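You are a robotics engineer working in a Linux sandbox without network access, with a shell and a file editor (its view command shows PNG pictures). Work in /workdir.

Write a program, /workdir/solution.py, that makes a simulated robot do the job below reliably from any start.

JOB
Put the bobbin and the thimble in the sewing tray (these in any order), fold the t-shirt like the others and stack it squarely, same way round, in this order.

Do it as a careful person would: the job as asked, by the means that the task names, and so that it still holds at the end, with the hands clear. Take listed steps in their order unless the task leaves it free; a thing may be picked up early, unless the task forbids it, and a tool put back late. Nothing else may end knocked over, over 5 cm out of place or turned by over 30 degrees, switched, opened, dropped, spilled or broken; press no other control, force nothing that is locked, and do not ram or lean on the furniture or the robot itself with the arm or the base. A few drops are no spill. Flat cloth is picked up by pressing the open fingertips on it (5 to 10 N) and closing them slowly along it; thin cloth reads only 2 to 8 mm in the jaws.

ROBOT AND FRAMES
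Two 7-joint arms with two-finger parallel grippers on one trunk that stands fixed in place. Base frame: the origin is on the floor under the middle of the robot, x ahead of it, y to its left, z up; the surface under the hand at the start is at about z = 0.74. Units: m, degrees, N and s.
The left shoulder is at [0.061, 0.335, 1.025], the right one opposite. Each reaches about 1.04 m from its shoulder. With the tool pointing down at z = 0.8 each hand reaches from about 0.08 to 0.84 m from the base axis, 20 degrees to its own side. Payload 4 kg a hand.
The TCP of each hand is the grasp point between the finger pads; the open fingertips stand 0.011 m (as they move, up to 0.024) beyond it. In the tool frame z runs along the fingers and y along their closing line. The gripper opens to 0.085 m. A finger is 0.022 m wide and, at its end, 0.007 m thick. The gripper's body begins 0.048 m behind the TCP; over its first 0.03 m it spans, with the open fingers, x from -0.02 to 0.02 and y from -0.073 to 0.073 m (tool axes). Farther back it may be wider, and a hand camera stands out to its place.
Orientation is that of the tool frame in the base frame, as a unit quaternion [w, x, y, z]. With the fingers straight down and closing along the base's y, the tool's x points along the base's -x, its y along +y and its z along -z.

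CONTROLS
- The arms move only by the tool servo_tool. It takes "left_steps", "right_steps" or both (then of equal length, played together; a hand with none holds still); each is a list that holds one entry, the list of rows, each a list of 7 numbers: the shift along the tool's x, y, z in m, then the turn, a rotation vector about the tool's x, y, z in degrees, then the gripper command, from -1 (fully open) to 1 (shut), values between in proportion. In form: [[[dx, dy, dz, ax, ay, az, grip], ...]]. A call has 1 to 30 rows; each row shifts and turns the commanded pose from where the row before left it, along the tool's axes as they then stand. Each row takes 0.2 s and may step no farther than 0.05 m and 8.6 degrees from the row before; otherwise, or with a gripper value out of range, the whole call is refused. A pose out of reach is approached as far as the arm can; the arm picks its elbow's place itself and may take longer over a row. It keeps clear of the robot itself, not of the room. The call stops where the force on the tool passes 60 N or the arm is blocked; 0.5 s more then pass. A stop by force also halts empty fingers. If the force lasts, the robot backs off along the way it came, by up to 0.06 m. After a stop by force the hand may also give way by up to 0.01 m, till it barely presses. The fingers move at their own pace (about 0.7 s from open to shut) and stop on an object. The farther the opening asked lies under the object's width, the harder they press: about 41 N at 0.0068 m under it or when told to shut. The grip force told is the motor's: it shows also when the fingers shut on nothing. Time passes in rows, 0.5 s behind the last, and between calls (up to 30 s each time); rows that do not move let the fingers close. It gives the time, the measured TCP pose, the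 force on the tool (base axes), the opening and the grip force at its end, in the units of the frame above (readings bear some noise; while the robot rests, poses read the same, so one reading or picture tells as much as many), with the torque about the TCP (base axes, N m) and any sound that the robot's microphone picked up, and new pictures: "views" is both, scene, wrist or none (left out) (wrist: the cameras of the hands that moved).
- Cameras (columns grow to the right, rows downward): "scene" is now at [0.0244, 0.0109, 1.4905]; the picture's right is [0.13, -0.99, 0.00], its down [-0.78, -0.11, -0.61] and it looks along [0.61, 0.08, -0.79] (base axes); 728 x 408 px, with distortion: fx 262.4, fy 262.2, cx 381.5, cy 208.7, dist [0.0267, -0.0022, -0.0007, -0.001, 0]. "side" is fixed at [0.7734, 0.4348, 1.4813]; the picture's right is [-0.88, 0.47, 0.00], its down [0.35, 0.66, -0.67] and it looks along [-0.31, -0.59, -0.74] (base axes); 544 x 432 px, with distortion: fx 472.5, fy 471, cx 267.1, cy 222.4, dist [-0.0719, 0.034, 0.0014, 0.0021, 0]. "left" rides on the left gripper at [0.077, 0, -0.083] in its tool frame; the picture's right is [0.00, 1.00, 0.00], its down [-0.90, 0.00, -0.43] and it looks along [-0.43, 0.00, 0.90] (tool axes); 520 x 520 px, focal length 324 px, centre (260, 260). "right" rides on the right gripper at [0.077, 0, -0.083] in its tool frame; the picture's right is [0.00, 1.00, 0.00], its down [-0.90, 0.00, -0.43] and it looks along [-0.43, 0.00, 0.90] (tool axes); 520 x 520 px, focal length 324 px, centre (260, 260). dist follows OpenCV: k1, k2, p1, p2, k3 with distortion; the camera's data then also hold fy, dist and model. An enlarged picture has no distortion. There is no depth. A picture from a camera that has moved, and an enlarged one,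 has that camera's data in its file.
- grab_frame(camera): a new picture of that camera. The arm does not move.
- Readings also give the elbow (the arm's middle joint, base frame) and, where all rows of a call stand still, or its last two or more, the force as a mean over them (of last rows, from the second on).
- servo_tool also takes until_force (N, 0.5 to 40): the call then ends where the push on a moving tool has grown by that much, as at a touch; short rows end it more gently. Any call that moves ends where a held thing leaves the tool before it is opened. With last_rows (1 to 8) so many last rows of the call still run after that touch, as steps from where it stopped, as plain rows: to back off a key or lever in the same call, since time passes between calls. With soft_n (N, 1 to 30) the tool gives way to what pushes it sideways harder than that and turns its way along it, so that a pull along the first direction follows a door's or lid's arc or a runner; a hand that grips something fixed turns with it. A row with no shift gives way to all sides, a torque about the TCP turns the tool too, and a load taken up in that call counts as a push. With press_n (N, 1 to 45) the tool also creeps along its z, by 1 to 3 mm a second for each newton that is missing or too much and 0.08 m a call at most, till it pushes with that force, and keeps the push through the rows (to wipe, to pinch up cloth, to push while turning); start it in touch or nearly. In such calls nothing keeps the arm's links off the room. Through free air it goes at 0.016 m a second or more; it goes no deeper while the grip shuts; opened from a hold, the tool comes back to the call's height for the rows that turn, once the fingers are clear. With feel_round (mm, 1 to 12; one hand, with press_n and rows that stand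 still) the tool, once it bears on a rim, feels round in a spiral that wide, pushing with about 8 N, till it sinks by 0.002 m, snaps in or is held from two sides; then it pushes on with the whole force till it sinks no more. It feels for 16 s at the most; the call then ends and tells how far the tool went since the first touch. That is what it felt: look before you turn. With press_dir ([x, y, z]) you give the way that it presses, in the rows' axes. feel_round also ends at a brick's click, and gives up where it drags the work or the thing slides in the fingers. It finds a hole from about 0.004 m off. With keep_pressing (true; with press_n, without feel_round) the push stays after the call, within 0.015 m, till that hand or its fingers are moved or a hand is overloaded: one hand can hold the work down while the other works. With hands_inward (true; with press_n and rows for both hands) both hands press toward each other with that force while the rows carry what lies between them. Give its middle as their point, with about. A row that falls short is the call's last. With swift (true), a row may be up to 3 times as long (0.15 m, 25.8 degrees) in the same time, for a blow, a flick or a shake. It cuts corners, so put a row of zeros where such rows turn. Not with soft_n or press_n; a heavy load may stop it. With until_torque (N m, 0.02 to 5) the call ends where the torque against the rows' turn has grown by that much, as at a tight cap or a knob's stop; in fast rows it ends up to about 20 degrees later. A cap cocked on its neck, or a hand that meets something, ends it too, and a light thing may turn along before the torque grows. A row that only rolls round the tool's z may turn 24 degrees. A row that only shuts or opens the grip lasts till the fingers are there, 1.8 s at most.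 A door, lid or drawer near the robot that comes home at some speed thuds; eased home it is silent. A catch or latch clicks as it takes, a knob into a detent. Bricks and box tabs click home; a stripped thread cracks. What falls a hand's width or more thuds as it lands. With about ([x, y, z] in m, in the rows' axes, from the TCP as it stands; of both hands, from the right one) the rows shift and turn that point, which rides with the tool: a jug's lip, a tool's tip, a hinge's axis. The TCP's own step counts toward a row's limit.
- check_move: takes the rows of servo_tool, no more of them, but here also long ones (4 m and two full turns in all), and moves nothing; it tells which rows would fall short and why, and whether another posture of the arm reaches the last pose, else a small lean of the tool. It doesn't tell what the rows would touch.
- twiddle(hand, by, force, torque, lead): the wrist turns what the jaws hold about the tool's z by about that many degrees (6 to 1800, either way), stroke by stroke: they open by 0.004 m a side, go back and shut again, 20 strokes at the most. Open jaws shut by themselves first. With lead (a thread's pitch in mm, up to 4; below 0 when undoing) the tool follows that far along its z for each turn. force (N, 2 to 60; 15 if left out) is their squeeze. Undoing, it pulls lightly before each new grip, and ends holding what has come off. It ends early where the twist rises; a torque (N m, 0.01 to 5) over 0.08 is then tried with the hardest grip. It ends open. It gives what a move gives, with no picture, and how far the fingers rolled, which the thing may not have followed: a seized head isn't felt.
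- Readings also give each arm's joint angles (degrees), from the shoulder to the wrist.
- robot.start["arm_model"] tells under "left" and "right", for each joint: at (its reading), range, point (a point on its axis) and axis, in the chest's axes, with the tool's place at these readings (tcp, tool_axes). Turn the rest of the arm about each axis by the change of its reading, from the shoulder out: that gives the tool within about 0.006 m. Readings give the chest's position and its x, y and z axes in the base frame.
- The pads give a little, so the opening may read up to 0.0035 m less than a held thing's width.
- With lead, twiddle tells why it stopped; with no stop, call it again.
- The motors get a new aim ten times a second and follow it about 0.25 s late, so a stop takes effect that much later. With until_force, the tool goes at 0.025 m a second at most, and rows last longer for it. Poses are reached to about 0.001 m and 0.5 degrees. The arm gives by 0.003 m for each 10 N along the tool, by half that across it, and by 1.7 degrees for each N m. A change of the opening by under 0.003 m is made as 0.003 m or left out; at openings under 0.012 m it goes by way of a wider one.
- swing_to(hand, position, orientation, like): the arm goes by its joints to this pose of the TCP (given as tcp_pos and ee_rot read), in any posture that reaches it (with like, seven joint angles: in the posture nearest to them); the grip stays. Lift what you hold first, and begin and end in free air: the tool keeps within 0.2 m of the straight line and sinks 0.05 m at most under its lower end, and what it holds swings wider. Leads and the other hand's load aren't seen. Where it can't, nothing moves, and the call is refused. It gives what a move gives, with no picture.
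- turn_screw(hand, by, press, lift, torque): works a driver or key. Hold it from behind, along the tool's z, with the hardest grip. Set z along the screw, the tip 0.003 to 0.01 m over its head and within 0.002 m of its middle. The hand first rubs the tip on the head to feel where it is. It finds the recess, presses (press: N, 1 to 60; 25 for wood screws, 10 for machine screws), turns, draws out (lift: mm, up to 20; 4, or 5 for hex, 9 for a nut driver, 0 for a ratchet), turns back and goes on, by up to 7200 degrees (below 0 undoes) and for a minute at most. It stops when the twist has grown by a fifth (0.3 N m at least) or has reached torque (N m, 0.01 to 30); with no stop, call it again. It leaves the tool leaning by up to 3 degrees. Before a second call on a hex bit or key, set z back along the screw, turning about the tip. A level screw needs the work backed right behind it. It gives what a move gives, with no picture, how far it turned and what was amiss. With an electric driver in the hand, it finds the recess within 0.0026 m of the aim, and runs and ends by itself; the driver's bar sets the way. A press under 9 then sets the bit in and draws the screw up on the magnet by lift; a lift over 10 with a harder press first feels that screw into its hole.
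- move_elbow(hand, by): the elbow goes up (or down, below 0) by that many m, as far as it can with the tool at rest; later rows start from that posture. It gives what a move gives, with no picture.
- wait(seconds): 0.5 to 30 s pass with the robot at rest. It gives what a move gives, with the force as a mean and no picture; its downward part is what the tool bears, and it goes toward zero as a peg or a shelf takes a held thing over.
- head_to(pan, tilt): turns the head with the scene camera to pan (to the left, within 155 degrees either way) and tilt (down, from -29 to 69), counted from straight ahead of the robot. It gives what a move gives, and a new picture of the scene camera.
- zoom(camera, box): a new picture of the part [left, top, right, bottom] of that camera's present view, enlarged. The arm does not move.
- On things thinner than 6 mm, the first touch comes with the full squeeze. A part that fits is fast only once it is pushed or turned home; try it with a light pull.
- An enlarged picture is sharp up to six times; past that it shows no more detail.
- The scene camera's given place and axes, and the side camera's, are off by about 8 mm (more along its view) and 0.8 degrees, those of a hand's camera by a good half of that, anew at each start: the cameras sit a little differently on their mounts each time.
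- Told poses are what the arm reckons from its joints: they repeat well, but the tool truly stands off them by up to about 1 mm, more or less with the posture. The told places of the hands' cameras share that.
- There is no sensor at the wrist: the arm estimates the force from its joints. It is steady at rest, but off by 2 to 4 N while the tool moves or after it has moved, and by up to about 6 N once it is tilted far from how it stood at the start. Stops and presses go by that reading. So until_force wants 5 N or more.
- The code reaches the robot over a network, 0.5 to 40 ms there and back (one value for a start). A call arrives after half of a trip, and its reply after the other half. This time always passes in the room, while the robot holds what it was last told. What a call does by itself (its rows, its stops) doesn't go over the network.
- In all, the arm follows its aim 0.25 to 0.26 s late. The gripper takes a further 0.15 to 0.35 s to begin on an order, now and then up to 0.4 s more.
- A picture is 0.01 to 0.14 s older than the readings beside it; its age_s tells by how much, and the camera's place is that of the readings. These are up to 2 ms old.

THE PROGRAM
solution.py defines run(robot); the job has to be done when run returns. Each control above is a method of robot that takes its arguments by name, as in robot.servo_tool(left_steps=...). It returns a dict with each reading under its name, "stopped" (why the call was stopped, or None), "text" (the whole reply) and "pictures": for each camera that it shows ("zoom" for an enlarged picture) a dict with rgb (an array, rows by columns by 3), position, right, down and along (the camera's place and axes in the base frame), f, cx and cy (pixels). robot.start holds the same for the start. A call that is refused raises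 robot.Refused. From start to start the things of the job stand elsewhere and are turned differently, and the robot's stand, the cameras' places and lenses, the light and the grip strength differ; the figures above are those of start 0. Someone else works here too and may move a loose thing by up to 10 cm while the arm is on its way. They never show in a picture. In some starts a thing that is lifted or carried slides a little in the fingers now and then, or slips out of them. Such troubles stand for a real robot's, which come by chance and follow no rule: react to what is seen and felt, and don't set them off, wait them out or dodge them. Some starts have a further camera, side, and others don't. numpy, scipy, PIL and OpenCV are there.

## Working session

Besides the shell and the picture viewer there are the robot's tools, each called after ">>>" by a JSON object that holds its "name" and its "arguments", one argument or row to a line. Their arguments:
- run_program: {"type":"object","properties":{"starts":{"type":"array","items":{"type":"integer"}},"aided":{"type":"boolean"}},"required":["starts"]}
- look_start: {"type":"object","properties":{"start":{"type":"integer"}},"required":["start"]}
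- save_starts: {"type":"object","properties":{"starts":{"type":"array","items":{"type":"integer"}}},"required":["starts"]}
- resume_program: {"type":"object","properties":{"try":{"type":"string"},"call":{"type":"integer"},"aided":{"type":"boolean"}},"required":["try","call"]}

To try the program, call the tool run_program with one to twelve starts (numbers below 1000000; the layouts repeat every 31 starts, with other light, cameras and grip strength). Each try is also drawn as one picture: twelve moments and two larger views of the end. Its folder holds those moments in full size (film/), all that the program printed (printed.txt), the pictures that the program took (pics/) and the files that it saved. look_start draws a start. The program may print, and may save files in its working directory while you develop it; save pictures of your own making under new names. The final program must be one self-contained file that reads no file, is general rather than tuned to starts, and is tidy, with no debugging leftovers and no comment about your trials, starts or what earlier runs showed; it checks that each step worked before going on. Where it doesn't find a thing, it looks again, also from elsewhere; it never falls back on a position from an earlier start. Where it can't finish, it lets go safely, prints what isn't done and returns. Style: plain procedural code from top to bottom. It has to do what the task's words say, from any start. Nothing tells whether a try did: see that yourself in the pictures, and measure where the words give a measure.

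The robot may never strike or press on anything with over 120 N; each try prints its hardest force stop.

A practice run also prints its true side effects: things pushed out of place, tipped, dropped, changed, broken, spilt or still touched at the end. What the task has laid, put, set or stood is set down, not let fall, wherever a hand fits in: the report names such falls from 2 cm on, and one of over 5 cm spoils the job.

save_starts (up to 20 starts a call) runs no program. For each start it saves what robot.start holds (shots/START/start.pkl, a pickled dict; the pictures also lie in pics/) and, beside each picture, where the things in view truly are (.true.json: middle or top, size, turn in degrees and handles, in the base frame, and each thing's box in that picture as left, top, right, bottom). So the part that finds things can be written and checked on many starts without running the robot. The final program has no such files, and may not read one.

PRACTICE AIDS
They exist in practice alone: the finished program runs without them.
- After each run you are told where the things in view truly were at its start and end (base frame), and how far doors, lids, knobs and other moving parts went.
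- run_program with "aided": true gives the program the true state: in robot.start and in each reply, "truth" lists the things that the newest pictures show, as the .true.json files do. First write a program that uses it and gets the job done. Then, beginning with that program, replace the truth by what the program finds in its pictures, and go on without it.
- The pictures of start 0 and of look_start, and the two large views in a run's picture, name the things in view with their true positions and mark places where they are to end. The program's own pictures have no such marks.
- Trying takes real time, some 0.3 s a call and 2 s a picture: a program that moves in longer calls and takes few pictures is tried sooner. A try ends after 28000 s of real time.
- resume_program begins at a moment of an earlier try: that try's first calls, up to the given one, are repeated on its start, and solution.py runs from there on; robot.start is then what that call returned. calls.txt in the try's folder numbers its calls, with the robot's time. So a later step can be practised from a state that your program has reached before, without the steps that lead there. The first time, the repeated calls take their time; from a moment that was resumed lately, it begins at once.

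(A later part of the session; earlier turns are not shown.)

>>> {"name": "resume_program", "arguments": {
  "try": "runs/045_start639",
  "call": 159
}}

```text
start 639: the program ran to its end; ended at 510 s after 60 calls; force stops 0; side effects: none; picture: runs/047_start639/film.png
truly, at the start (base frame, m): bobbin middle [0.47, -0.067, 0.759], turned 98.0 degrees; tee tray top [0.482, 0.09, 0.744], turned 0.0 degrees; thimble middle [0.314, 0.005, 0.751], turned -105.0 degrees; baby t-shirt middle [0.557, -0.185, 0.763], its own corners (two of the hem, then the upper outer ends) [[0.61, -0.237, 0.775], [0.458, -0.23, 0.742], [0.548, -0.088, 0.741], [0.63, -0.22, 0.767]], the middle of its top edge [0.621, -0.234, 0.742], 25% lying open; sewing tray middle [0.482, 0.09, 0.754], turned 0.0 degrees; reel divider middle [0.443, 0.24, 0.771], turned 0.0 degrees; end cheek middle [0.405, 0.225, 0.771], turned 0.0 degrees; reel divider middle [0.481, 0.24, 0.771], turned 0.0 degrees; end cheek middle [0.519, 0.225, 0.771], turned 0.0 degrees; reel divider middle [0.367, 0.24, 0.771], turned 0.0 degrees; reel divider middle [0.557, 0.24, 0.771], turned 0.0 degrees; upright holder middle [0.462, 0.24, 0.747], turned 0.0 degrees; folded baby t-shirt middle [0.453, -0.436, 0.77], turned -92.0 degrees; folded baby t-shirt middle [0.461, -0.436, 0.75], turned -95.0 degrees; rod knob middle [0.367, 0.425, 0.759], turned -180.0 degrees
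truly, at the end (base frame, m): bobbin middle [0.458, 0.095, 0.763], turned 147.0 degrees; tee tray top [0.482, 0.09, 0.744], turned 0.0 degrees; thimble middle [0.508, 0.09, 0.755], turned -60.0 degrees; baby t-shirt middle [0.608, -0.438, 0.765], its own corners (two of the hem, then the upper outer ends) [[0.632, -0.421, 0.742], [0.664, -0.464, 0.742], [0.609, -0.421, 0.778], [0.602, -0.419, 0.757]], the middle of its top edge [0.651, -0.423, 0.742], 20% lying open; folded baby t-shirt middle [0.453, -0.436, 0.77], turned -92.0 degrees; folded baby t-shirt middle [0.461, -0.436, 0.75], turned -95.0 degrees; reel rod middle [0.4, 0.428, 0.764], turned -180.0 degrees; guide bar middle [0.336, 0.425, 0.764], turned -180.0 degrees; rod knob middle [0.367, 0.425, 0.759], turned -180.0 degrees; rod holder middle [0.367, 0.425, 0.752], turned -90.0 degrees; dispenser board middle [0.531, 0.425, 0.75], turned -90.0 degrees; reel divider middle [0.367, 0.24, 0.771], turned 0.0 degrees; reel divider middle [0.443, 0.24, 0.771], turned 0.0 degrees; end cheek middle [0.405, 0.225, 0.771], turned 0.0 degrees; reel divider middle [0.481, 0.24, 0.771], turned 0.0 degrees; upright holder middle [0.462, 0.24, 0.747], turned 0.0 degrees
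EXC
```

>>> {"name": "resume_program", "arguments": {
  "try": "runs/045_start630",
  "call": 161
}}

```text
start 630: the program crashed; ended at 411 s after 0 calls; force stops 0; side effects: none; picture: runs/048_start630/film.png
truly, at the start (base frame, m): bobbin middle [0.403, -0.148, 0.759], turned 141.0 degrees; tee tray top [0.528, -0.16, 0.744], turned 96.0 degrees; thimble middle [0.466, -0.418, 0.751], turned 80.0 degrees; baby t-shirt middle [0.596, -0.386, 0.763], its own corners (two of the hem, then the upper outer ends) [[0.665, -0.413, 0.775], [0.522, -0.465, 0.742], [0.551, -0.299, 0.741], [0.678, -0.391, 0.767]], the middle of its top edge [0.674, -0.407, 0.742], 25% lying open; folded baby t-shirt middle [0.65, -0.601, 0.77], turned -56.0 degrees; folded baby t-shirt middle [0.653, -0.594, 0.75], turned -59.0 degrees; reel divider middle [0.467, 0.04, 0.771], turned 0.0 degrees; end cheek middle [0.505, 0.025, 0.771], turned 0.0 degrees; reel divider middle [0.543, 0.04, 0.771], turned 0.0 degrees; reel divider middle [0.581, 0.04, 0.771], turned 0.0 degrees; sewing tray middle [0.528, -0.16, 0.754], turned 96.0 degrees; upright holder middle [0.562, 0.04, 0.747], turned 0.0 degrees; end cheek middle [0.619, 0.025, 0.771], turned 0.0 degrees; guide bar middle [0.436, 0.225, 0.764], turned -180.0 degrees; rod knob middle [0.468, 0.225, 0.759], turned -180.0 degrees; reel divider middle [0.657, 0.04, 0.771], turned 0.0 degrees
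truly, at the end (base frame, m): bobbin middle [0.525, -0.134, 0.763], turned -138.0 degrees; tee tray top [0.528, -0.16, 0.744], turned 96.0 degrees; thimble middle [0.532, -0.188, 0.755], turned 12.0 degrees; baby t-shirt middle [0.612, -0.35, 0.752], its own corners (two of the hem, then the upper outer ends) [[0.69, -0.33, 0.775], [0.616, -0.246, 0.75], [0.617, -0.373, 0.747], [0.614, -0.332, 0.751]], the middle of its top edge [0.634, -0.271, 0.742], 30% lying open; sewing tray middle [0.528, -0.16, 0.754], turned 96.0 degrees; folded baby t-shirt middle [0.65, -0.601, 0.77], turned -56.0 degrees; folded baby t-shirt middle [0.653, -0.594, 0.75], turned -59.0 degrees; reel rod middle [0.5, 0.228, 0.764], turned -180.0 degrees; guide bar middle [0.436, 0.225, 0.764], turned -180.0 degrees; rod knob middle [0.468, 0.225, 0.759], turned -180.0 degrees; rod holder middle [0.467, 0.225, 0.752], turned -90.0 degrees; end cheek middle [0.619, 0.025, 0.771], turned 0.0 degrees; reel divider middle [0.657, 0.04, 0.771], turned 0.0 degrees; reel divider middle [0.581, 0.04, 0.771], turned 0.0 degrees; reel divider middle [0.543, 0.04, 0.771], turned 0.0 degrees; end cheek middle [0.505, 0.025, 0.771], turned 0.0 degrees
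Traceback (most recent call last):
  File "solution.py", line 1842, in run
    resumed(robot)
    ~~~~~~~^^^^^^^
  File "solution.py", line 1803, in resumed
    d = best[1]; LOGDIR[:] = [d]
        ~~~~^^^
TypeError: 'NoneType' object is not subscriptable

During handling of the above exception, another exception occurred:

Traceback (most recent call last):
  File "solution.py", line 1860, in run
    except Exception: trace(traceback.format_exc()); print("EXC")
                      ~~~~~^^^^^^^^^^^^^^^^^^^^^^^^
  File "solution.py", line 1702, in trace
    def trace(*a): print('%.0f'%state['now']['time'],*[fmt(x) for x in a],file=LOG,flush=True)
                                ~~~~~^^^^^^^
KeyError: 'now'
```

```bash
cd /workdir && ls && wc -l src/*.py dev/*.py && cat build.sh && cat dev/var.py && cat final.py
```

```text
__pycache__
build.sh
bx.sh
dev
dry.sh
dry2.sh
final.py
pics
runs
shots
solution.py
src
src_029
src_034
src_035
src_036
src_041
src_043
src_old
start0
tmp
   474 src/a_base.py
   165 src/b_sight.py
   235 src/c_scene.py
   134 src/d_parts.py
   326 src/e_shirt.py
   314 src/e_zfold.py
    43 src/f_run.py
    44 dev/e1.py
    39 dev/e2.py
    55 dev/e3.py
    33 dev/e3a.py
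    82 dev/e4.py
    58 dev/e5.py
    48 dev/exp.py
    97 dev/hooks.py
    36 dev/k1.py
   107 dev/lib0.py
    38 dev/lib1.py
    40 dev/lib2.py
     3 dev/var.py
   149 dev/x0.py
    29 dev/xrun.py
  2549 total
#!/bin/sh
cd /workdir
cat src/a_base.py src/b_sight.py src/c_scene.py src/d_parts.py src/e_shirt.py src/e_zfold.py src/f_run.py dev/hooks.py dev/var.py > solution.py
VAR={}
def variant(v,known):
    return {'sums':[((0.19,0.15),(0.185,0.148)),((0.2,0.145),(0.197,0.137))][v%2]}
import re,ast
src=''.join(open('src/%s.py'%n).read() for n in 'a_base b_sight c_scene d_parts e_shirt e_zfold f_run'.split())
lines=[l for l in src.split('\n') if not l.rstrip().endswith('#D')]
src='\n'.join(lines).replace('\n         put_parts_in_tray','\n        put_parts_in_tray').replace('except robot.Refused as e:','except robot.Refused:')
while True:
    m=re.search(r'(?<![\w.])T\("\w+", ',src)
    if not m: break
    i=m.end();d=0
    while not(src[i]==')' and d==0):
        d+={'(':1,'[':1,'{':1,')':-1,']':-1,'}':-1}.get(src[i],0);i+=1
    src=src[:m.start()]+src[m.end():i]+src[i+1:]
ast.parse(src);open('solution.py','w').write(src);open('tmp/final_solution.py','w').write(src)
print(len(src.split('\n')),'lines')
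```

```bash
cd /workdir && cat src/a_base.py src/b_sight.py
```

```text
import itertools

import numpy as np
import cv2
from scipy import ndimage
from scipy.optimize import least_squares
from scipy.spatial import cKDTree
from scipy.spatial.transform import Rotation

HANDS = ("left", "right")
TABLE_Z = 0.74
TIP = 0.024                  # shut fingertips beyond the TCP
WRIST = 0.31                 # wrist joint behind the TCP
ARM_REACH = 0.729            # from the shoulder to the wrist joint
TRUNK = 0.05                 # radius that the arms keep out of
UNSAFE = 1000.0              # the cost of a way that is not safe
STRAIGHT_DOWN = np.diag([-1.0, 1.0, -1.0])

state = {}


class GiveUp(Exception):
    """A step failed and there is no way left to put it right."""


# ---------------------------------------------------------------- geometry

def heading(degrees):
    a = np.radians(degrees)
    return np.stack([np.cos(a), np.sin(a)], -1)


def bearing(v):
    v = np.asarray(v)
    return np.degrees(np.arctan2(v[..., 1], v[..., 0]))


def wrap(degrees, period=360.0):
    return (degrees + period / 2) % period - period / 2


def norm(v):
    return np.linalg.norm(v, axis=-1)


def at_height(xy, height):
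    """The point that far above the table."""
    xy = np.asarray(xy, float)
    return np.concatenate([xy[..., :2], np.broadcast_to(TABLE_Z + np.asarray(height, float), xy.shape[:-1])[..., None]], -1)


def turn(vector):
    """Rotation matrices from rotation vectors (radians)."""
    vector = np.asarray(vector, float)
    return Rotation.from_rotvec(vector.reshape(-1, 3)).as_matrix().reshape(vector.shape[:-1] + (3, 3))


def turn_of(matrix):
    return Rotation.from_matrix(matrix.reshape(-1, 3, 3)).as_rotvec().reshape(matrix.shape[:-2] + (3,))


def tool_axes(yaw, lean=(0.0, 0.0)):
    """Fingers down, turned by yaw, then tipped by the level vector lean (degrees) toward where it points."""
    yaw, lean = np.radians(yaw), np.radians(lean)
    tilt = np.stack([lean[..., 1], -lean[..., 0], 0 * lean[..., 0]], -1)
    return turn(tilt) @ turn(np.multiply.outer(yaw, [0.0, 0.0, 1.0])) @ STRAIGHT_DOWN


def grip_for(opening):
    return float(np.clip(1 - 2 * opening / 0.085, -1, 1))


def tip_beyond_tcp(opening):
    return float(np.sqrt(0.05713 ** 2 - (opening / 2 - 0.0049) ** 2)) - 0.0325


# ---------------------------------------------------------------- arm model

def chain(hand, joints):
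    """Joint points, joint axes, TCP and tool axes for an array of joint readings."""
    model = state["model"][hand]
    angles = np.radians(joints - model["at"])
    rot = np.broadcast_to(np.eye(3), angles.shape[:-1] + (3, 3))
    shift = np.zeros(angles.shape[:-1] + (3,)) + state["chest"]
    points, axes = [], []
    for i in range(7):
        point, axis = model["point"][i], model["axis"][i]
        points.append(rot @ point + shift)
        axes.append(rot @ axis)
        k = np.cross(np.eye(3), axis)
        a = angles[..., i, None, None]
        rot = rot @ (np.eye(3) + np.sin(a) * k + (1 - np.cos(a)) * (k @ k))
        shift = points[-1] - rot @ point
    return np.stack(points, -2), np.stack(axes, -2), rot @ model["tcp"] + shift, rot @ model["tool_axes"].T


def follow(hand, joints, places, axes):
    """The joints along ways of poses (way, step, ...), moving as little as they can, as the arm does."""
    q = np.broadcast_to(joints, (len(places), 7)).astype(float)
    track = []
    for step in range(places.shape[1]):
        for _ in range(2):
            points, directions, tcp, rot = chain(hand, q)
            jacobian = np.concatenate([np.cross(directions, tcp[:, None] - points), directions], -1)
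            off = axes[:, step] @ rot.transpose(0, 2, 1)
            twist = np.stack([off[:, 2, 1] - off[:, 1, 2], off[:, 0, 2] - off[:, 2, 0], off[:, 1, 0] - off[:, 0, 1]], -1)
            error = np.concatenate([places[:, step] - tcp, twist / 2], -1)
            weights = np.linalg.solve(jacobian.transpose(0, 2, 1) @ jacobian + 1e-4 * np.eye(6), error[..., None])
            q = q + np.clip(np.degrees(jacobian @ weights)[..., 0], -25, 25)
        track.append(q)
    return np.stack(track, 1)


# A "spot" is a hand's pose as six numbers: the shut fingertips' x, y, z, then yaw and lean as in tool_axes.

def spot(xy, height, yaw, lean=(0.0, 0.0)):
    return np.array([xy[0], xy[1], TABLE_Z + height, yaw, lean[0], lean[1]], float)


def poses_of(spots):
    axes = tool_axes(spots[..., 3], spots[..., 4:6])
    return spots[..., :3] - TIP * axes[..., 2], axes


def between(a, b, steps):
    """Even steps from a (left out) to b; a and b may be arrays of spots."""
    share = np.arange(1, steps + 1)[:, None] / steps
    return a[..., None, :] + (b - a)[..., None, :] * share


# Balls round the gripper, its camera and the wrist: x, y, z in the tool frame and radius.
HAND_BALLS = np.array([[0, 0, 0.008, 0.016], [0, 0.022, -0.04, 0.026], [0, -0.022, -0.04, 0.026],
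                       [0, 0.028, -0.082, 0.032], [0, -0.028, -0.082, 0.032], [0.08, 0, -0.095, 0.026],
                       [-0.05, 0, -0.11, 0.027], [0.058, 0, -0.17, 0.032],
                       [0, 0, -0.13, 0.047], [0, 0, -0.19, 0.048], [0, 0, -0.25, 0.048], [0, 0, -0.31, 0.056]])
ARM_RADII = np.array([0.05, 0.05, 0.052, 0.072, 0.06, 0.055, 0.052])
RADII = np.concatenate([HAND_BALLS[:, 3], ARM_RADII])
BERTHS = RADII + 0.009 * (np.arange(len(RADII)) > 10)       # the robot keeps its arms farther apart than its hands


def balls(hand, joints):
    """The middles of the balls that wrap the arm; their sizes are RADII."""
    points, _, tcp, rot = chain(hand, joints)
    shoulder, elbow, wrist = points[..., 1, :], points[..., 3, :], points[..., 5, :]
    arm = [wrist + (elbow - wrist) * k for k in (0.25, 0.5, 0.75, 1.0)]
    arm += [elbow + (shoulder - elbow) * k for k in (0.2, 0.4, 0.6)]
    return np.concatenate([tcp[..., None, :] + HAND_BALLS[:, :3] @ np.swapaxes(rot, -1, -2), np.stack(arm, -2)], -2)


def margins(hand, joints, spots):
    """The room kept along ways of spots (way, step, 6) by the reach, each joint and the arm's bulk, in cm or in
    steps of 4 degrees, below 0 where the way is not safe. Also gives the joints along the ways."""
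    places, axes = poses_of(spots)
    stretch = places - WRIST * axes[..., 2] - state["chest"] - state["model"][hand]["point"][1]
    length = norm(stretch)[..., None]
    track = follow(hand, joints, places - stretch * np.maximum(1 - ARM_REACH / length, 0), axes)
    low, high = state["model"][hand]["range"].T
    spare = np.minimum(track - low - [10, 10, 10, 0, 10, 8, 12], high - track - [10, 10, 10, 3, 10, 8, 12]) / 4
    spare[..., 5] = np.minimum(spare[..., 5], (track[..., 5] - 14) / 4)
    return np.concatenate([(ARM_REACH - length) * 100, spare, room_gap(balls(hand, track)) * 100], -1), track


def room_gap(middles):
    """The least gaps between an arm's balls and the trunk, the table top, the walls and the tall things on the table."""
    gaps = [(norm(middles[..., :2]) - RADII - TRUNK).min(-1), (middles[..., 1:, 2] - TABLE_Z - RADII[1:]).min(-1) * 4]
    for normal, offset in state["walls"]:
        gaps.append((middles[..., :2] @ normal - offset - RADII - state["doubt"]).min(-1))
    if "clutter" in state:
        corner, cell, distances = state["clutter"]
        cells = np.moveaxis((middles[..., 1:, :] - corner) / cell, -1, 0)
        gaps.append((ndimage.map_coordinates(distances, cells, order=1, mode="nearest") - RADII[1:]).min(-1) * 2)
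    return np.stack(gaps, -1)


def arms_gap(left_joints, right_joints):
    """The gap between each ball of either arm and the other arm."""
    a, b = balls("left", left_joints), balls("right", right_joints)
    squares = (a * a).sum(-1)[..., :, None] + (b * b).sum(-1)[..., None, :] - 2 * a @ np.swapaxes(b, -1, -2)
    gaps = np.sqrt(np.maximum(squares, 0)) - BERTHS[:, None] - BERTHS
    return np.concatenate([gaps.min(-1), gaps.min(-2)], -1)


def safety(ways, joints):
    """All margins (way, step, figure) of ways {hand: (way, step, 6)} played together from these joints; a hand with
    joints but no way holds still. Also gives the joints along the ways."""
    figures, tracks = [], {hand: q[None, None] for hand, q in joints.items()}
    for hand in ways:
        margin, tracks[hand] = margins(hand, joints[hand], ways[hand])
        figures.append(margin)
    if len(tracks) == 2:
        figures.append(arms_gap(tracks["left"], tracks["right"]) * 100)
    return np.concatenate(figures, -1), tracks


def legs_of(corners, step, angle):
    """Into how many steps each leg between the corners (hand, corner, 6) has to be cut."""
    legs = np.diff(corners, axis=1)
    roll, tip = abs(legs[..., 3]), norm(legs[..., 4:6])
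    turning = np.hypot(roll, tip) + 0.25 * np.minimum(roll, tip)
    return np.maximum(np.ceil(np.maximum(norm(legs[..., :3]) / step, turning / angle).max(0) - 1e-6), 1).astype(int)


def cut(corners, counts):
    return np.concatenate([between(corners[..., i, :], corners[..., i + 1, :], n) for i, n in enumerate(counts)], -2)


# A "key" is a spot and three more numbers that tell how readily it gives, in degrees: in yaw, in lean across the
# closing line and in lean along it.
FREE, LOOSE, STEADY, FIRM, PINCH = (60, 40, 40), (30, 35, 35), (12, 35, 35), (12, 20, 15), (10, 22, 2.5)


def key(xy, height, yaw, give, lean=(0.0, 0.0)):
    return np.r_[spot(xy, height, yaw, lean), give]


def bend(keys, others):
    """Bends the keys {hand: (key, 9)} as little as it takes to make the way through them safe, with the other hands
    at the given joints. Gives the cost, the bent spots and the joints at the first of them."""
    hands = list(keys)
    given = np.array([keys[hand] for hand in hands])
    slack, shape = given[..., 6:], given[..., 6:].shape
    openers = [easy_pose(hand, keys[hand][0]) for hand in hands]
    joints = {**others, **{hand: opener[1] for hand, opener in zip(hands, openers)}}
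    corners = np.concatenate([[opener[0][None] for opener in openers], given[..., :6]], 1)
    counts = np.r_[4, legs_of(corners[:, 1:], 0.07, 22.0)]

    def trial(changes):
        turned = changes.reshape((-1,) + shape) * slack
        bent = np.repeat(corners[None], len(turned), 0)
        bent[:, :, 1:, 3] += turned[..., 0]
        yaw = bent[:, :, 1:, 3]
        bent[:, :, 1:, 4:6] += turned[..., 1:2] * heading(yaw) + turned[..., 2:3] * heading(yaw + 90)
        bent[:, :, 0, 3] = bent[:, :, 1, 3]
        ways = cut(bent, counts)
        figures, tracks = safety({hand: ways[:, i] for i, hand in enumerate(hands)}, joints)
        figures = figures[:, 3:].reshape(len(figures), -1)
        misses = [changes, 0.4 * np.diff(turned, axis=2).reshape(len(turned), -1) / 20, 1.5 * np.minimum(figures - 1.0, 0)]
        return np.concatenate(misses, 1), figures.min(1), bent, tracks

    size = int(np.prod(shape))
    changes, shares = np.zeros(size), np.array([0, 0.03, 0.1, 0.25, 0.5, 0.75, 1.0])[:, None]
    misses, least, bent, tracks = trial(changes[None])
    best = 0
    for _ in range(20 if misses.any() else 0):
        probes = trial(changes + np.vstack([np.zeros(size), 0.02 * np.eye(size)]))[0]
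        slopes = (probes[1:] - probes[0]) / 0.02
        step = np.linalg.solve(slopes @ slopes.T + 0.5 * np.eye(size), -slopes @ probes[0])
        step *= min(1.0, 35 / max(abs(step * slack.ravel()).max(), 1e-9))
        misses, least, bent, tracks = trial(changes + shares * step)
        costs = (misses ** 2).sum(1)
        best = int(np.argmin(costs))
        changes = changes + shares[best] * step
        if costs[best] > 0.98 * costs[0]:
            break
    cost = (misses[best] ** 2).sum() + (UNSAFE if least[best] < 0 else 0)
    return cost, dict(zip(hands, bent[best, :, 1:])), {hand: tracks[hand][best, 3] for hand in hands}


def plan(options):
    """The cheapest safe way among the options {hand: [(cost, keys)]}, each also tried with the hand turned half
    round; a hand with none rests. Gives the cost, the spots, the first joints and which option each hand took."""
    others = {hand: state["rest"][hand][1] for hand in HANDS if hand not in options}
    alone = []
    for hand, choices in options.items():
        found = []
        for number, (cost, keys) in enumerate(choices):
            keys = np.array(keys)
            rolls = keys[:, 3] - middle_yaw(hand, keys)
            half_turns = sorted(range(-720, 721, 180), key=lambda more: abs(rolls + more).max())
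            for more in half_turns[:1 + (abs(rolls + half_turns[1]).max() < 175)]:
                turned = keys + more * np.eye(9)[3]
                result = bend({hand: turned}, others)
                found.append((cost + result[0], cost, turned, number, result))
        alone.append(sorted(found, key=lambda choice: choice[0]))
    best = None
    for choices in sorted(itertools.product(*alone), key=lambda choices: sum(choice[0] for choice in choices))[:6]:
        if best and best[0] < sum(choice[0] for choice in choices) + 1.0:
            break
        cost, spots, joints = choices[0][4] if others else bend({h: c[2] for h, c in zip(options, choices)}, others)
        cost += sum(choice[1] for choice in choices)
        if not best or cost < best[0]:
            best = cost, spots, joints, {hand: choice[3] for hand, choice in zip(options, choices)}
    return best


# ---------------------------------------------------------------- motion

def note(reply):
    state["now"] = reply
    trace_note(reply)  #D
    return reply


def joints_of(hand):
    return np.array(state["now"][hand + "_joint angles"], float)


def opening(hand):
    return state["now"][hand + "_opening"]


def pose(hand):
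    w, x, y, z = state["now"][hand + "_ee_rot"]
    return np.array(state["now"][hand + "_tcp_pos"], float), Rotation.from_quat([x, y, z, w]).as_matrix()


def shoulder(hand):
    return state["chest"][:2] + state["model"][hand]["point"][0][:2]


def middle_yaw(hand, xy):
    """The yaw at which the wrist's roll is in the middle of its range."""
    return bearing(np.asarray(xy)[..., :2] - shoulder(hand)) + (180 if hand == "left" else -180)


def here(hand):
    place, axes = pose(hand)
    along = axes[:, 2]
    lean = np.degrees(np.arccos(np.clip(-along[2], -1, 1))) * along[:2] / max(norm(along[:2]), 1e-9)
    yaw = bearing(-(tool_axes(0.0, lean) @ STRAIGHT_DOWN).T @ axes[:, 0])
    tip = place + TIP * along
    guess = middle_yaw(hand, tip) + joints_of(hand)[6] * (-1 if hand == "left" else 1)
    return np.array([*tip, guess + wrap(yaw - guess), *lean])


def easy_pose(hand, where):
    """A spot well within reach on the way to this one, and about the joints for it with the elbow up."""
    side = 1 if hand == "right" else -1
    az = bearing(where[:2] - shoulder(hand))
    joints = np.array([side * az, 20, 0, 90, 0, 70, side * (where[3] - middle_yaw(hand, where))])
    return spot(shoulder(hand) + 0.48 * heading(az), 0.2, where[3]), joints


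def elbow_up(hand, where):
    """The joints that hold the hand at this spot with the elbow up."""
    first, joints = easy_pose(hand, where)
    return margins(hand, joints, between(first, where, 6)[None])[1][0, -1]
< truncated lines 338-366 >
...grip_for(width)
    steps = {hand + "_steps": [[[0, 0, 0, 0, 0, 0, state["grip"][hand]]] * rows] for hand in openings}
    return note(robot.servo_tool(**steps, **options))


def glide(robot, goals, step=0.044, **options):
    """Straight legs through the goals {hand: spots}. Gives why the arms stopped short, or None."""
    corners = np.array([np.vstack([here(hand), goal]) for hand, goal in goals.items()])
    ways = cut(corners, legs_of(corners, step, 8.0))
    return play(robot, {hand: poses_of(way) for hand, way in zip(goals, ways)}, **options)


def touch_down(robot, hand, where, step, force):
    """Lowers the hand toward the spot till it touches. The force reading jumps at times, so a touch well above
    the spot must be felt again."""
    for _ in range(4):
        before = here(hand)[2]
        glide(robot, {hand: [where]}, step, until_force=force)
        if here(hand)[2] < where[2] + 0.008 or before - here(hand)[2] < 0.002:
            return


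def stretch_of(spots, first, last=None):
    return {hand: way[first:last] for hand, way in spots.items()}


def raised(where, by):
    return where + by * np.eye(len(where))[2]


def drawn_back(where, by):
    """The spot that far back along the fingers."""
    return where - by * np.r_[tool_axes(where[3], where[4:6])[:, 2], np.zeros(len(where) - 3)]


def swing(robot, hand, joints, where=None, splits=2):
    """One swing by the joints; where the robot finds no way, in halves and at last by rows."""
    place, axes = chain(hand, joints)[2:] if where is None else poses_of(where)
    x, y, z, w = Rotation.from_matrix(axes).as_quat()
    try:
        return not note(robot.swing_to(hand=hand, position=place.tolist(), orientation=[w, x, y, z], like=joints.tolist()))["stopped"]
    except robot.Refused as e:
        trace("refused", hand, joints_of(hand), joints, str(e))  #D
        if splits:
            return swing(robot, hand, (joints + joints_of(hand)) / 2, None, splits - 1) and swing(robot, hand, joints, where, splits - 1)
        way = between(joints_of(hand), joints, int(abs(joints - joints_of(hand)).sum() / 3) + 1)
        return not play(robot, {hand: chain(hand, way)[2:]}) and norm(pose(hand)[0] - place) < 0.02


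def swings_between(hand, joints, end):
    """The joints to swing through from these joints {hand: joints} to end, with the arm lifted at either end where
    that keeps it clearer. Gives their cost, the room that they keep and the joints."""
    start, lift, options = joints[hand], np.eye(7)[1], []
    lack = min(room_gap(balls(hand, start[None]))[:, 1:].min(), 0)
    for first, last in ((0, 0), (0, 14), (14, 0), (14, 14), (0, 26), (26, 0), (26, 26)):
        stops = [start - first * lift] * (first > 0) + [end - last * lift] * (last > 0) + [end]
        way = {**joints, hand: cut(np.array([start] + stops), [16] * len(stops))[1:-2]}
        gaps = room_gap(balls(hand, way[hand]))
        room = min(gaps[:, 1:].min() - lack, 0.012)
        apart = min(arms_gap(way["left"], way["right"]).min(), gaps[:, 0].min(), 0.012)
        options.append((0.003 * len(stops) + 3 * (0.012 - room) + 0.012 - apart, room, stops))
        if min(room, apart) > (0.0 if lack else 0.01):
            break
    return min(options, key=lambda option: option[0])


def travel(robot, goals):
    """Swings empty hands to the goals {hand: (spot, joints)} and a hand with none to its rest, by way of the rests
    where the way is not clear. A swing keeps clear of the robot by itself, but not of the room."""
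    goals, failed = {**state["rest"], **goals}, None
    for attempt in range(3):
        plans = []
        for resting in ([], ["left"], ["right"], ["left", "right"], ["right", "left"])[3 * min(attempt, 1):]:
            for order in [order for order in (HANDS, HANDS[::-1]) if order != failed]:
                joints, swings, total, least = {hand: joints_of(hand) for hand in HANDS}, [], 0.0, 1.0
                for hand, (where, end) in [(h, state["rest"][h]) for h in resting] + [(h, goals[h]) for h in order]:
                    if abs(end - joints[hand]).max() > 1.5:
                        cost, room, stops = swings_between(hand, joints, end)
                        swings += [(hand, stop, None) for stop in stops[:-1]] + [(hand, end, where)]
                        joints[hand], total, least = end, total + cost, min(least, room)
                plans.append((total, least, swings, order))
            if min(plan[0] for plan in plans) < 0.013:
                break
        total, least, swings, failed = min(plans, key=lambda plan: plan[0])
        if total > 0.03: trace("tight travel", total, least, [(h, e.round()) for h, e, w in swings])  #D
        if least > -0.03 and all(swing(robot, *one) for one in swings):
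            return
        for hand in HANDS:
            glide(robot, {hand: [drawn_back(here(hand), 0.04)]})
    raise GiveUp("the arms found no clear way")


def set_out(robot, route):
    """Brings the hands to the first spots of a planned route and gives its spots."""
    cost, spots, joints, _ = route
    if cost >= UNSAFE:
        raise GiveUp("the work is out of the arms' safe reach")
    travel(robot, {hand: (spots[hand][0], joints[hand]) for hand in spots})
    return spots


def begin(robot):
    start = note(robot.start)
    state["chest"] = np.array(start["chest position"], float)
    state["model"] = {hand: {key: np.array(value, float) for key, value in start["arm_model"][hand].items()} for hand in HANDS}
    for model in state["model"].values():
        model["axis"] /= norm(model["axis"])[:, None]
    state["grip"] = {hand: -1.0 for hand in HANDS}
    state["walls"], state["doubt"], state["mount"], state["casts"] = [], 0.03, {}, {}


# ---------------------------------------------------------------- cameras

WOOD = np.array([0.35, 0.24])        # the table's yellow and red tint, to which each camera is balanced


def view_of(reply, camera):
    """A picture with its camera's data, two tints of each pixel and a mask of what the robot leaves in sight."""
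    shot = reply["pictures"][camera]
    logs = np.log(cv2.GaussianBlur(shot["rgb"].astype(np.float32), (0, 0), 0.8) + 8)
    tints = np.stack([logs[..., 1] - logs[..., 2], logs[..., 0] - logs[..., 1]], -1)
    view = {"camera": camera, "rgb": shot["rgb"], "position": np.array(shot["position"], float),
            "axes": np.array([shot["right"], shot["down"], shot["along"]], float).T,
            "lens": np.array([[shot["f"], 0, shot["cx"]], [0, shot.get("fy", shot["f"]), shot["cy"]], [0, 0, 1]], float),
            "dist": np.array(shot.get("dist", np.zeros(5)), float), "bright": logs[..., 1].copy()}
    clear = np.ones(logs.shape[:2], np.uint8)
    if camera in HANDS:
        clear[305:, :150] = clear[305:, 360:] = clear[475:] = 0
    for hand in set(HANDS) - {camera}:
        joints = np.array(reply[hand + "_joint angles"], float)
        middles = np.vstack([balls(hand, joints), chain(hand, joints)[0][:2]])
        depths = (middles - view["position"]) @ view["axes"][:, 2]
        for pixel, depth, radius in zip(project(view, middles), depths, np.r_[np.maximum(RADII, 0.04), 0.06, 0.06]):
            if depth > 0.08:
                cv2.circle(clear, tuple(int(p) for p in pixel), int(shot["f"] * (radius + 0.012) / depth), 0, -1)
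    woody = tints[(clear > 0) & (abs(tints - WOOD) < [0.24, 0.2]).all(-1) & (tints.sum(-1) > 0.33)]
    casts = state["casts"].setdefault(camera, [])
    if len(woody) > 5000:
        casts.append(np.median(woody, 0) - WOOD)
    yellow, red = np.moveaxis(tints - (np.median(casts, 0) if casts else 0), -1, 0).astype(np.float32)
    warmth, bright = yellow + red, view["bright"]
    around = cv2.medianBlur((np.clip(warmth, 0, 1) * 255).astype(np.uint8), 41) / 255
    grey = warmth < np.where(around > 0.1, np.minimum(0.6 * around, 0.36), 0.36)
    glare = (logs[..., 0] > np.log(250)) & (logs[..., 2] < np.log(240)) & (yellow > 0.08) & (yellow < 0.57) & ~grey
    wood = glare | (abs(yellow - WOOD[0]) < 0.22) & (abs(red - WOOD[1]) < 0.17) & (warmth > 0.33)
    cloth = ndimage.binary_dilation(yellow > 0.72, iterations=5, mask=yellow > 0.58).astype(np.uint8)
    cloth = ndimage.binary_fill_holes(cv2.morphologyEx(cloth, cv2.MORPH_CLOSE, np.ones((7, 7))))
    lit = bright > np.median(bright[wood | cloth]) - 0.62
    kinds = {"cloth": cloth, "blue": (yellow < -0.35) & (red < 0), "pink": (red - yellow > 0.36) & (red > 0.2),
             "metal": grey & lit & (yellow > -0.2) & (red < 0.22), "bare": wood & lit}
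    low = (kinds["bare"] | cloth).astype(np.uint8)
    kinds["low"] = cv2.erode(cv2.morphologyEx(low, cv2.MORPH_CLOSE, np.ones((4, 4))), np.ones((7, 7)))
    for name, layer in {"yellow": yellow, "red": red, "bright": bright, **kinds}.items():
        view[name] = np.where(clear > 0, layer, np.nan).astype(np.float32)
    return view


def placement(view, mount=None):
    """The camera's place and axes, put right by what is known of its mount."""
    mount = state["mount"].get(view["camera"], np.zeros(6)) if mount is None else mount
    return view["position"] + view["axes"] @ mount[:3], view["axes"] @ turn(mount[3:])


def project(view, points):
    position, axes = placement(view)
    local = (np.asarray(points, float) - position) @ axes
    x, y = np.moveaxis(np.clip(local[..., :2] / np.maximum(local[..., 2:], 1e-3), -2.5, 2.5), -1, 0)
    k1, k2, p1, p2, k3 = view["dist"]
    r = x * x + y * y
    bent = np.stack([x * k + 2 * p1 * x * y + p2 * (r + 2 * x * x), y * k + p1 * (r + 2 * y * y) + 2 * p2 * x * y], -1)
    return bent * np.diag(view["lens"])[:2] + view["lens"][:2, 2]


def sight_lines(view, pixels):
    """Unit directions through the pixels, in the camera's own axes."""
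    flat = cv2.undistortPoints(np.asarray(pixels, float).reshape(-1, 1, 2), view["lens"], view["dist"])[:, 0]
    lines = np.c_[flat, np.ones(len(flat))]
    return lines / norm(lines)[:, None]


def on_level(view, pixels, height):
    """Where the sight lines through the pixels meet the level that far above the table."""
    position, axes = placement(view)
    lines = sight_lines(view, pixels) @ axes.T
    return (position + lines * ((TABLE_Z + height - position[2]) / np.minimum(lines[:, 2], -1e-3))[:, None])[:, :2]


def sample(view, layer, points):
    """One layer of the view at the pixels that show these points (rows, columns, 3); NaN where none does."""
    pixels = project(view, points).astype(np.float32)
    return cv2.remap(view[layer], pixels[..., 0], pixels[..., 1], cv2.INTER_LINEAR, borderValue=np.nan)


def behind(view, points, height, level):
    """Where the view's sight lines through the points at that height meet the other level."""
    eye = placement(view)[0]
    return eye[:2] + (points - eye[:2]) * (eye[2] - TABLE_Z - level) / (eye[2] - TABLE_Z - height)


def agreed(views, kind, points, unseen=0.0):
    """How far all the views that show each point agree that it is of this kind, from 0 to 1."""
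    return np.nan_to_num(np.fmin.reduce([sample(view, kind, points) for view in views]), nan=unseen)


def grid_round(centre, half, cell):
    steps = np.arange(-half, half + cell / 2, cell)
    return np.asarray(centre)[:2] + np.stack(np.meshgrid(steps, steps, indexing="ij"), -1)


def viewpoint(target, distance, yaw, slant):
    """The spot from which a hand's camera has the target in the part of its picture that the fingers leave free.
    The line of sight slants as a lean does."""
    lean = slant - 11 * heading(yaw)
    sight = np.array([-0.077, 0, 0.083 + TIP]) - distance * np.array([-0.19, 0, 0.98])
    return np.array([*(at_height(target, 0.0) + tool_axes(yaw, lean) @ sight), yaw, *lean])


def look(robot, target, distance, yaw=None, slant=(0.0, 0.0), hand=None):
    """A list with a hand's picture of the target, as nearly as asked as is safe, or an empty one. The picture's
    columns run along the yaw."""
    hand = hand or state["eye"]
    other = HANDS[1 - HANDS.index(hand)]
    middle = middle_yaw(hand, target)
    yaws = [middle, middle + 60] if yaw is None else [middle + wrap(yaw - middle, 180), middle + wrap(yaw - middle + 90, 180) * 0.5]
    options = []
    for yaw, size, way in [(yaws[0], 0, 0)] + list(itertools.product(yaws, (8, 16, 26, 38), range(0, 360, 45))):
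        where = viewpoint(target, distance, yaw, np.asarray(slant) + size * heading(middle + 180 + way))
        joints = {hand: elbow_up(hand, where), other: state["rest"][other][1]}
        margin = safety({hand: where[None, None]}, joints)[0].min()
        options.append((size + 14 * (yaw != yaws[0]) + 10 * max(1.5 - margin, 0) + UNSAFE * (margin < 0), where, joints[hand]))
        if options[-1][0] == size < 20:
            break
    cost, where, joints = min(options, key=lambda option: option[0])
    if cost >= UNSAFE:
        return []
    travel(robot, {hand: (where, joints)})
    return [view_of(hold_still(robot, {hand: 0.085}, views="wrist"), hand)]


def calibrate(views):
    """Finds how the cameras truly sit on their mounts, so that the sight lines to the same marks meet."""
    sift, marks = cv2.SIFT_create(1500, contrastThreshold=0.012), []
    for view in views:
        grey = cv2.cvtColor(view["rgb"], cv2.COLOR_RGB2GRAY)
        points, looks = sift.detectAndCompute(cv2.GaussianBlur(grey, (0, 0), 0.7), np.isfinite(view["bright"]).astype(np.uint8))
        marks.append((sight_lines(view, np.array([p.pt for p in points]) - 0.25), looks))
    pairs = []
    for i in range(len(views)):
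        for j in range(i):
            found = cv2.BFMatcher().knnMatch(marks[i][1], marks[j][1], k=2)
            a, b = np.array([(m.queryIdx, m.trainIdx) for m, n in found if m.distance < 0.8 * n.distance] + [(0, 0)]).T
            pairs.append([views[i], marks[i][0][a], views[j], marks[j][0][b]])
    cameras = sorted({view["camera"] for view in views})
    doubt = np.array([0.005] * 3 + [0.008] * 3)

    def meeting(mounts, one, a, two, b):
        mounts = dict(zip(cameras, mounts.reshape(-1, 6) * doubt))
        (p, first), (q, second) = placement(one, mounts[one["camera"]]), placement(two, mounts[two["camera"]])
        a, b = a @ first.T, b @ second.T
        across = np.cross(a, b)
        size = np.maximum(norm(across), 1e-6)
        return across @ (q - p) / size, p[2] + a[:, 2] * (np.cross(q - p, b) * across).sum(1) / size ** 2 - TABLE_Z

    mounts = np.zeros(6 * len(cameras))
    for limit in (0.02, 0.005, 0.002):
        kept = []
        for one, a, two, b in pairs:
            gap, height = meeting(mounts, one, a, two, b)
            good = (abs(gap) < limit) & (height > -0.005 - limit) & (height < 0.12)
            kept.append((one, a[good], two, b[good]))
        mounts = least_squares(lambda m: np.concatenate([meeting(m, *pair)[0] * 4 / limit for pair in kept] + [m]),
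                               mounts, loss="soft_l1").x
    state["mount"].update(zip(cameras, mounts.reshape(-1, 6) * doubt))
```

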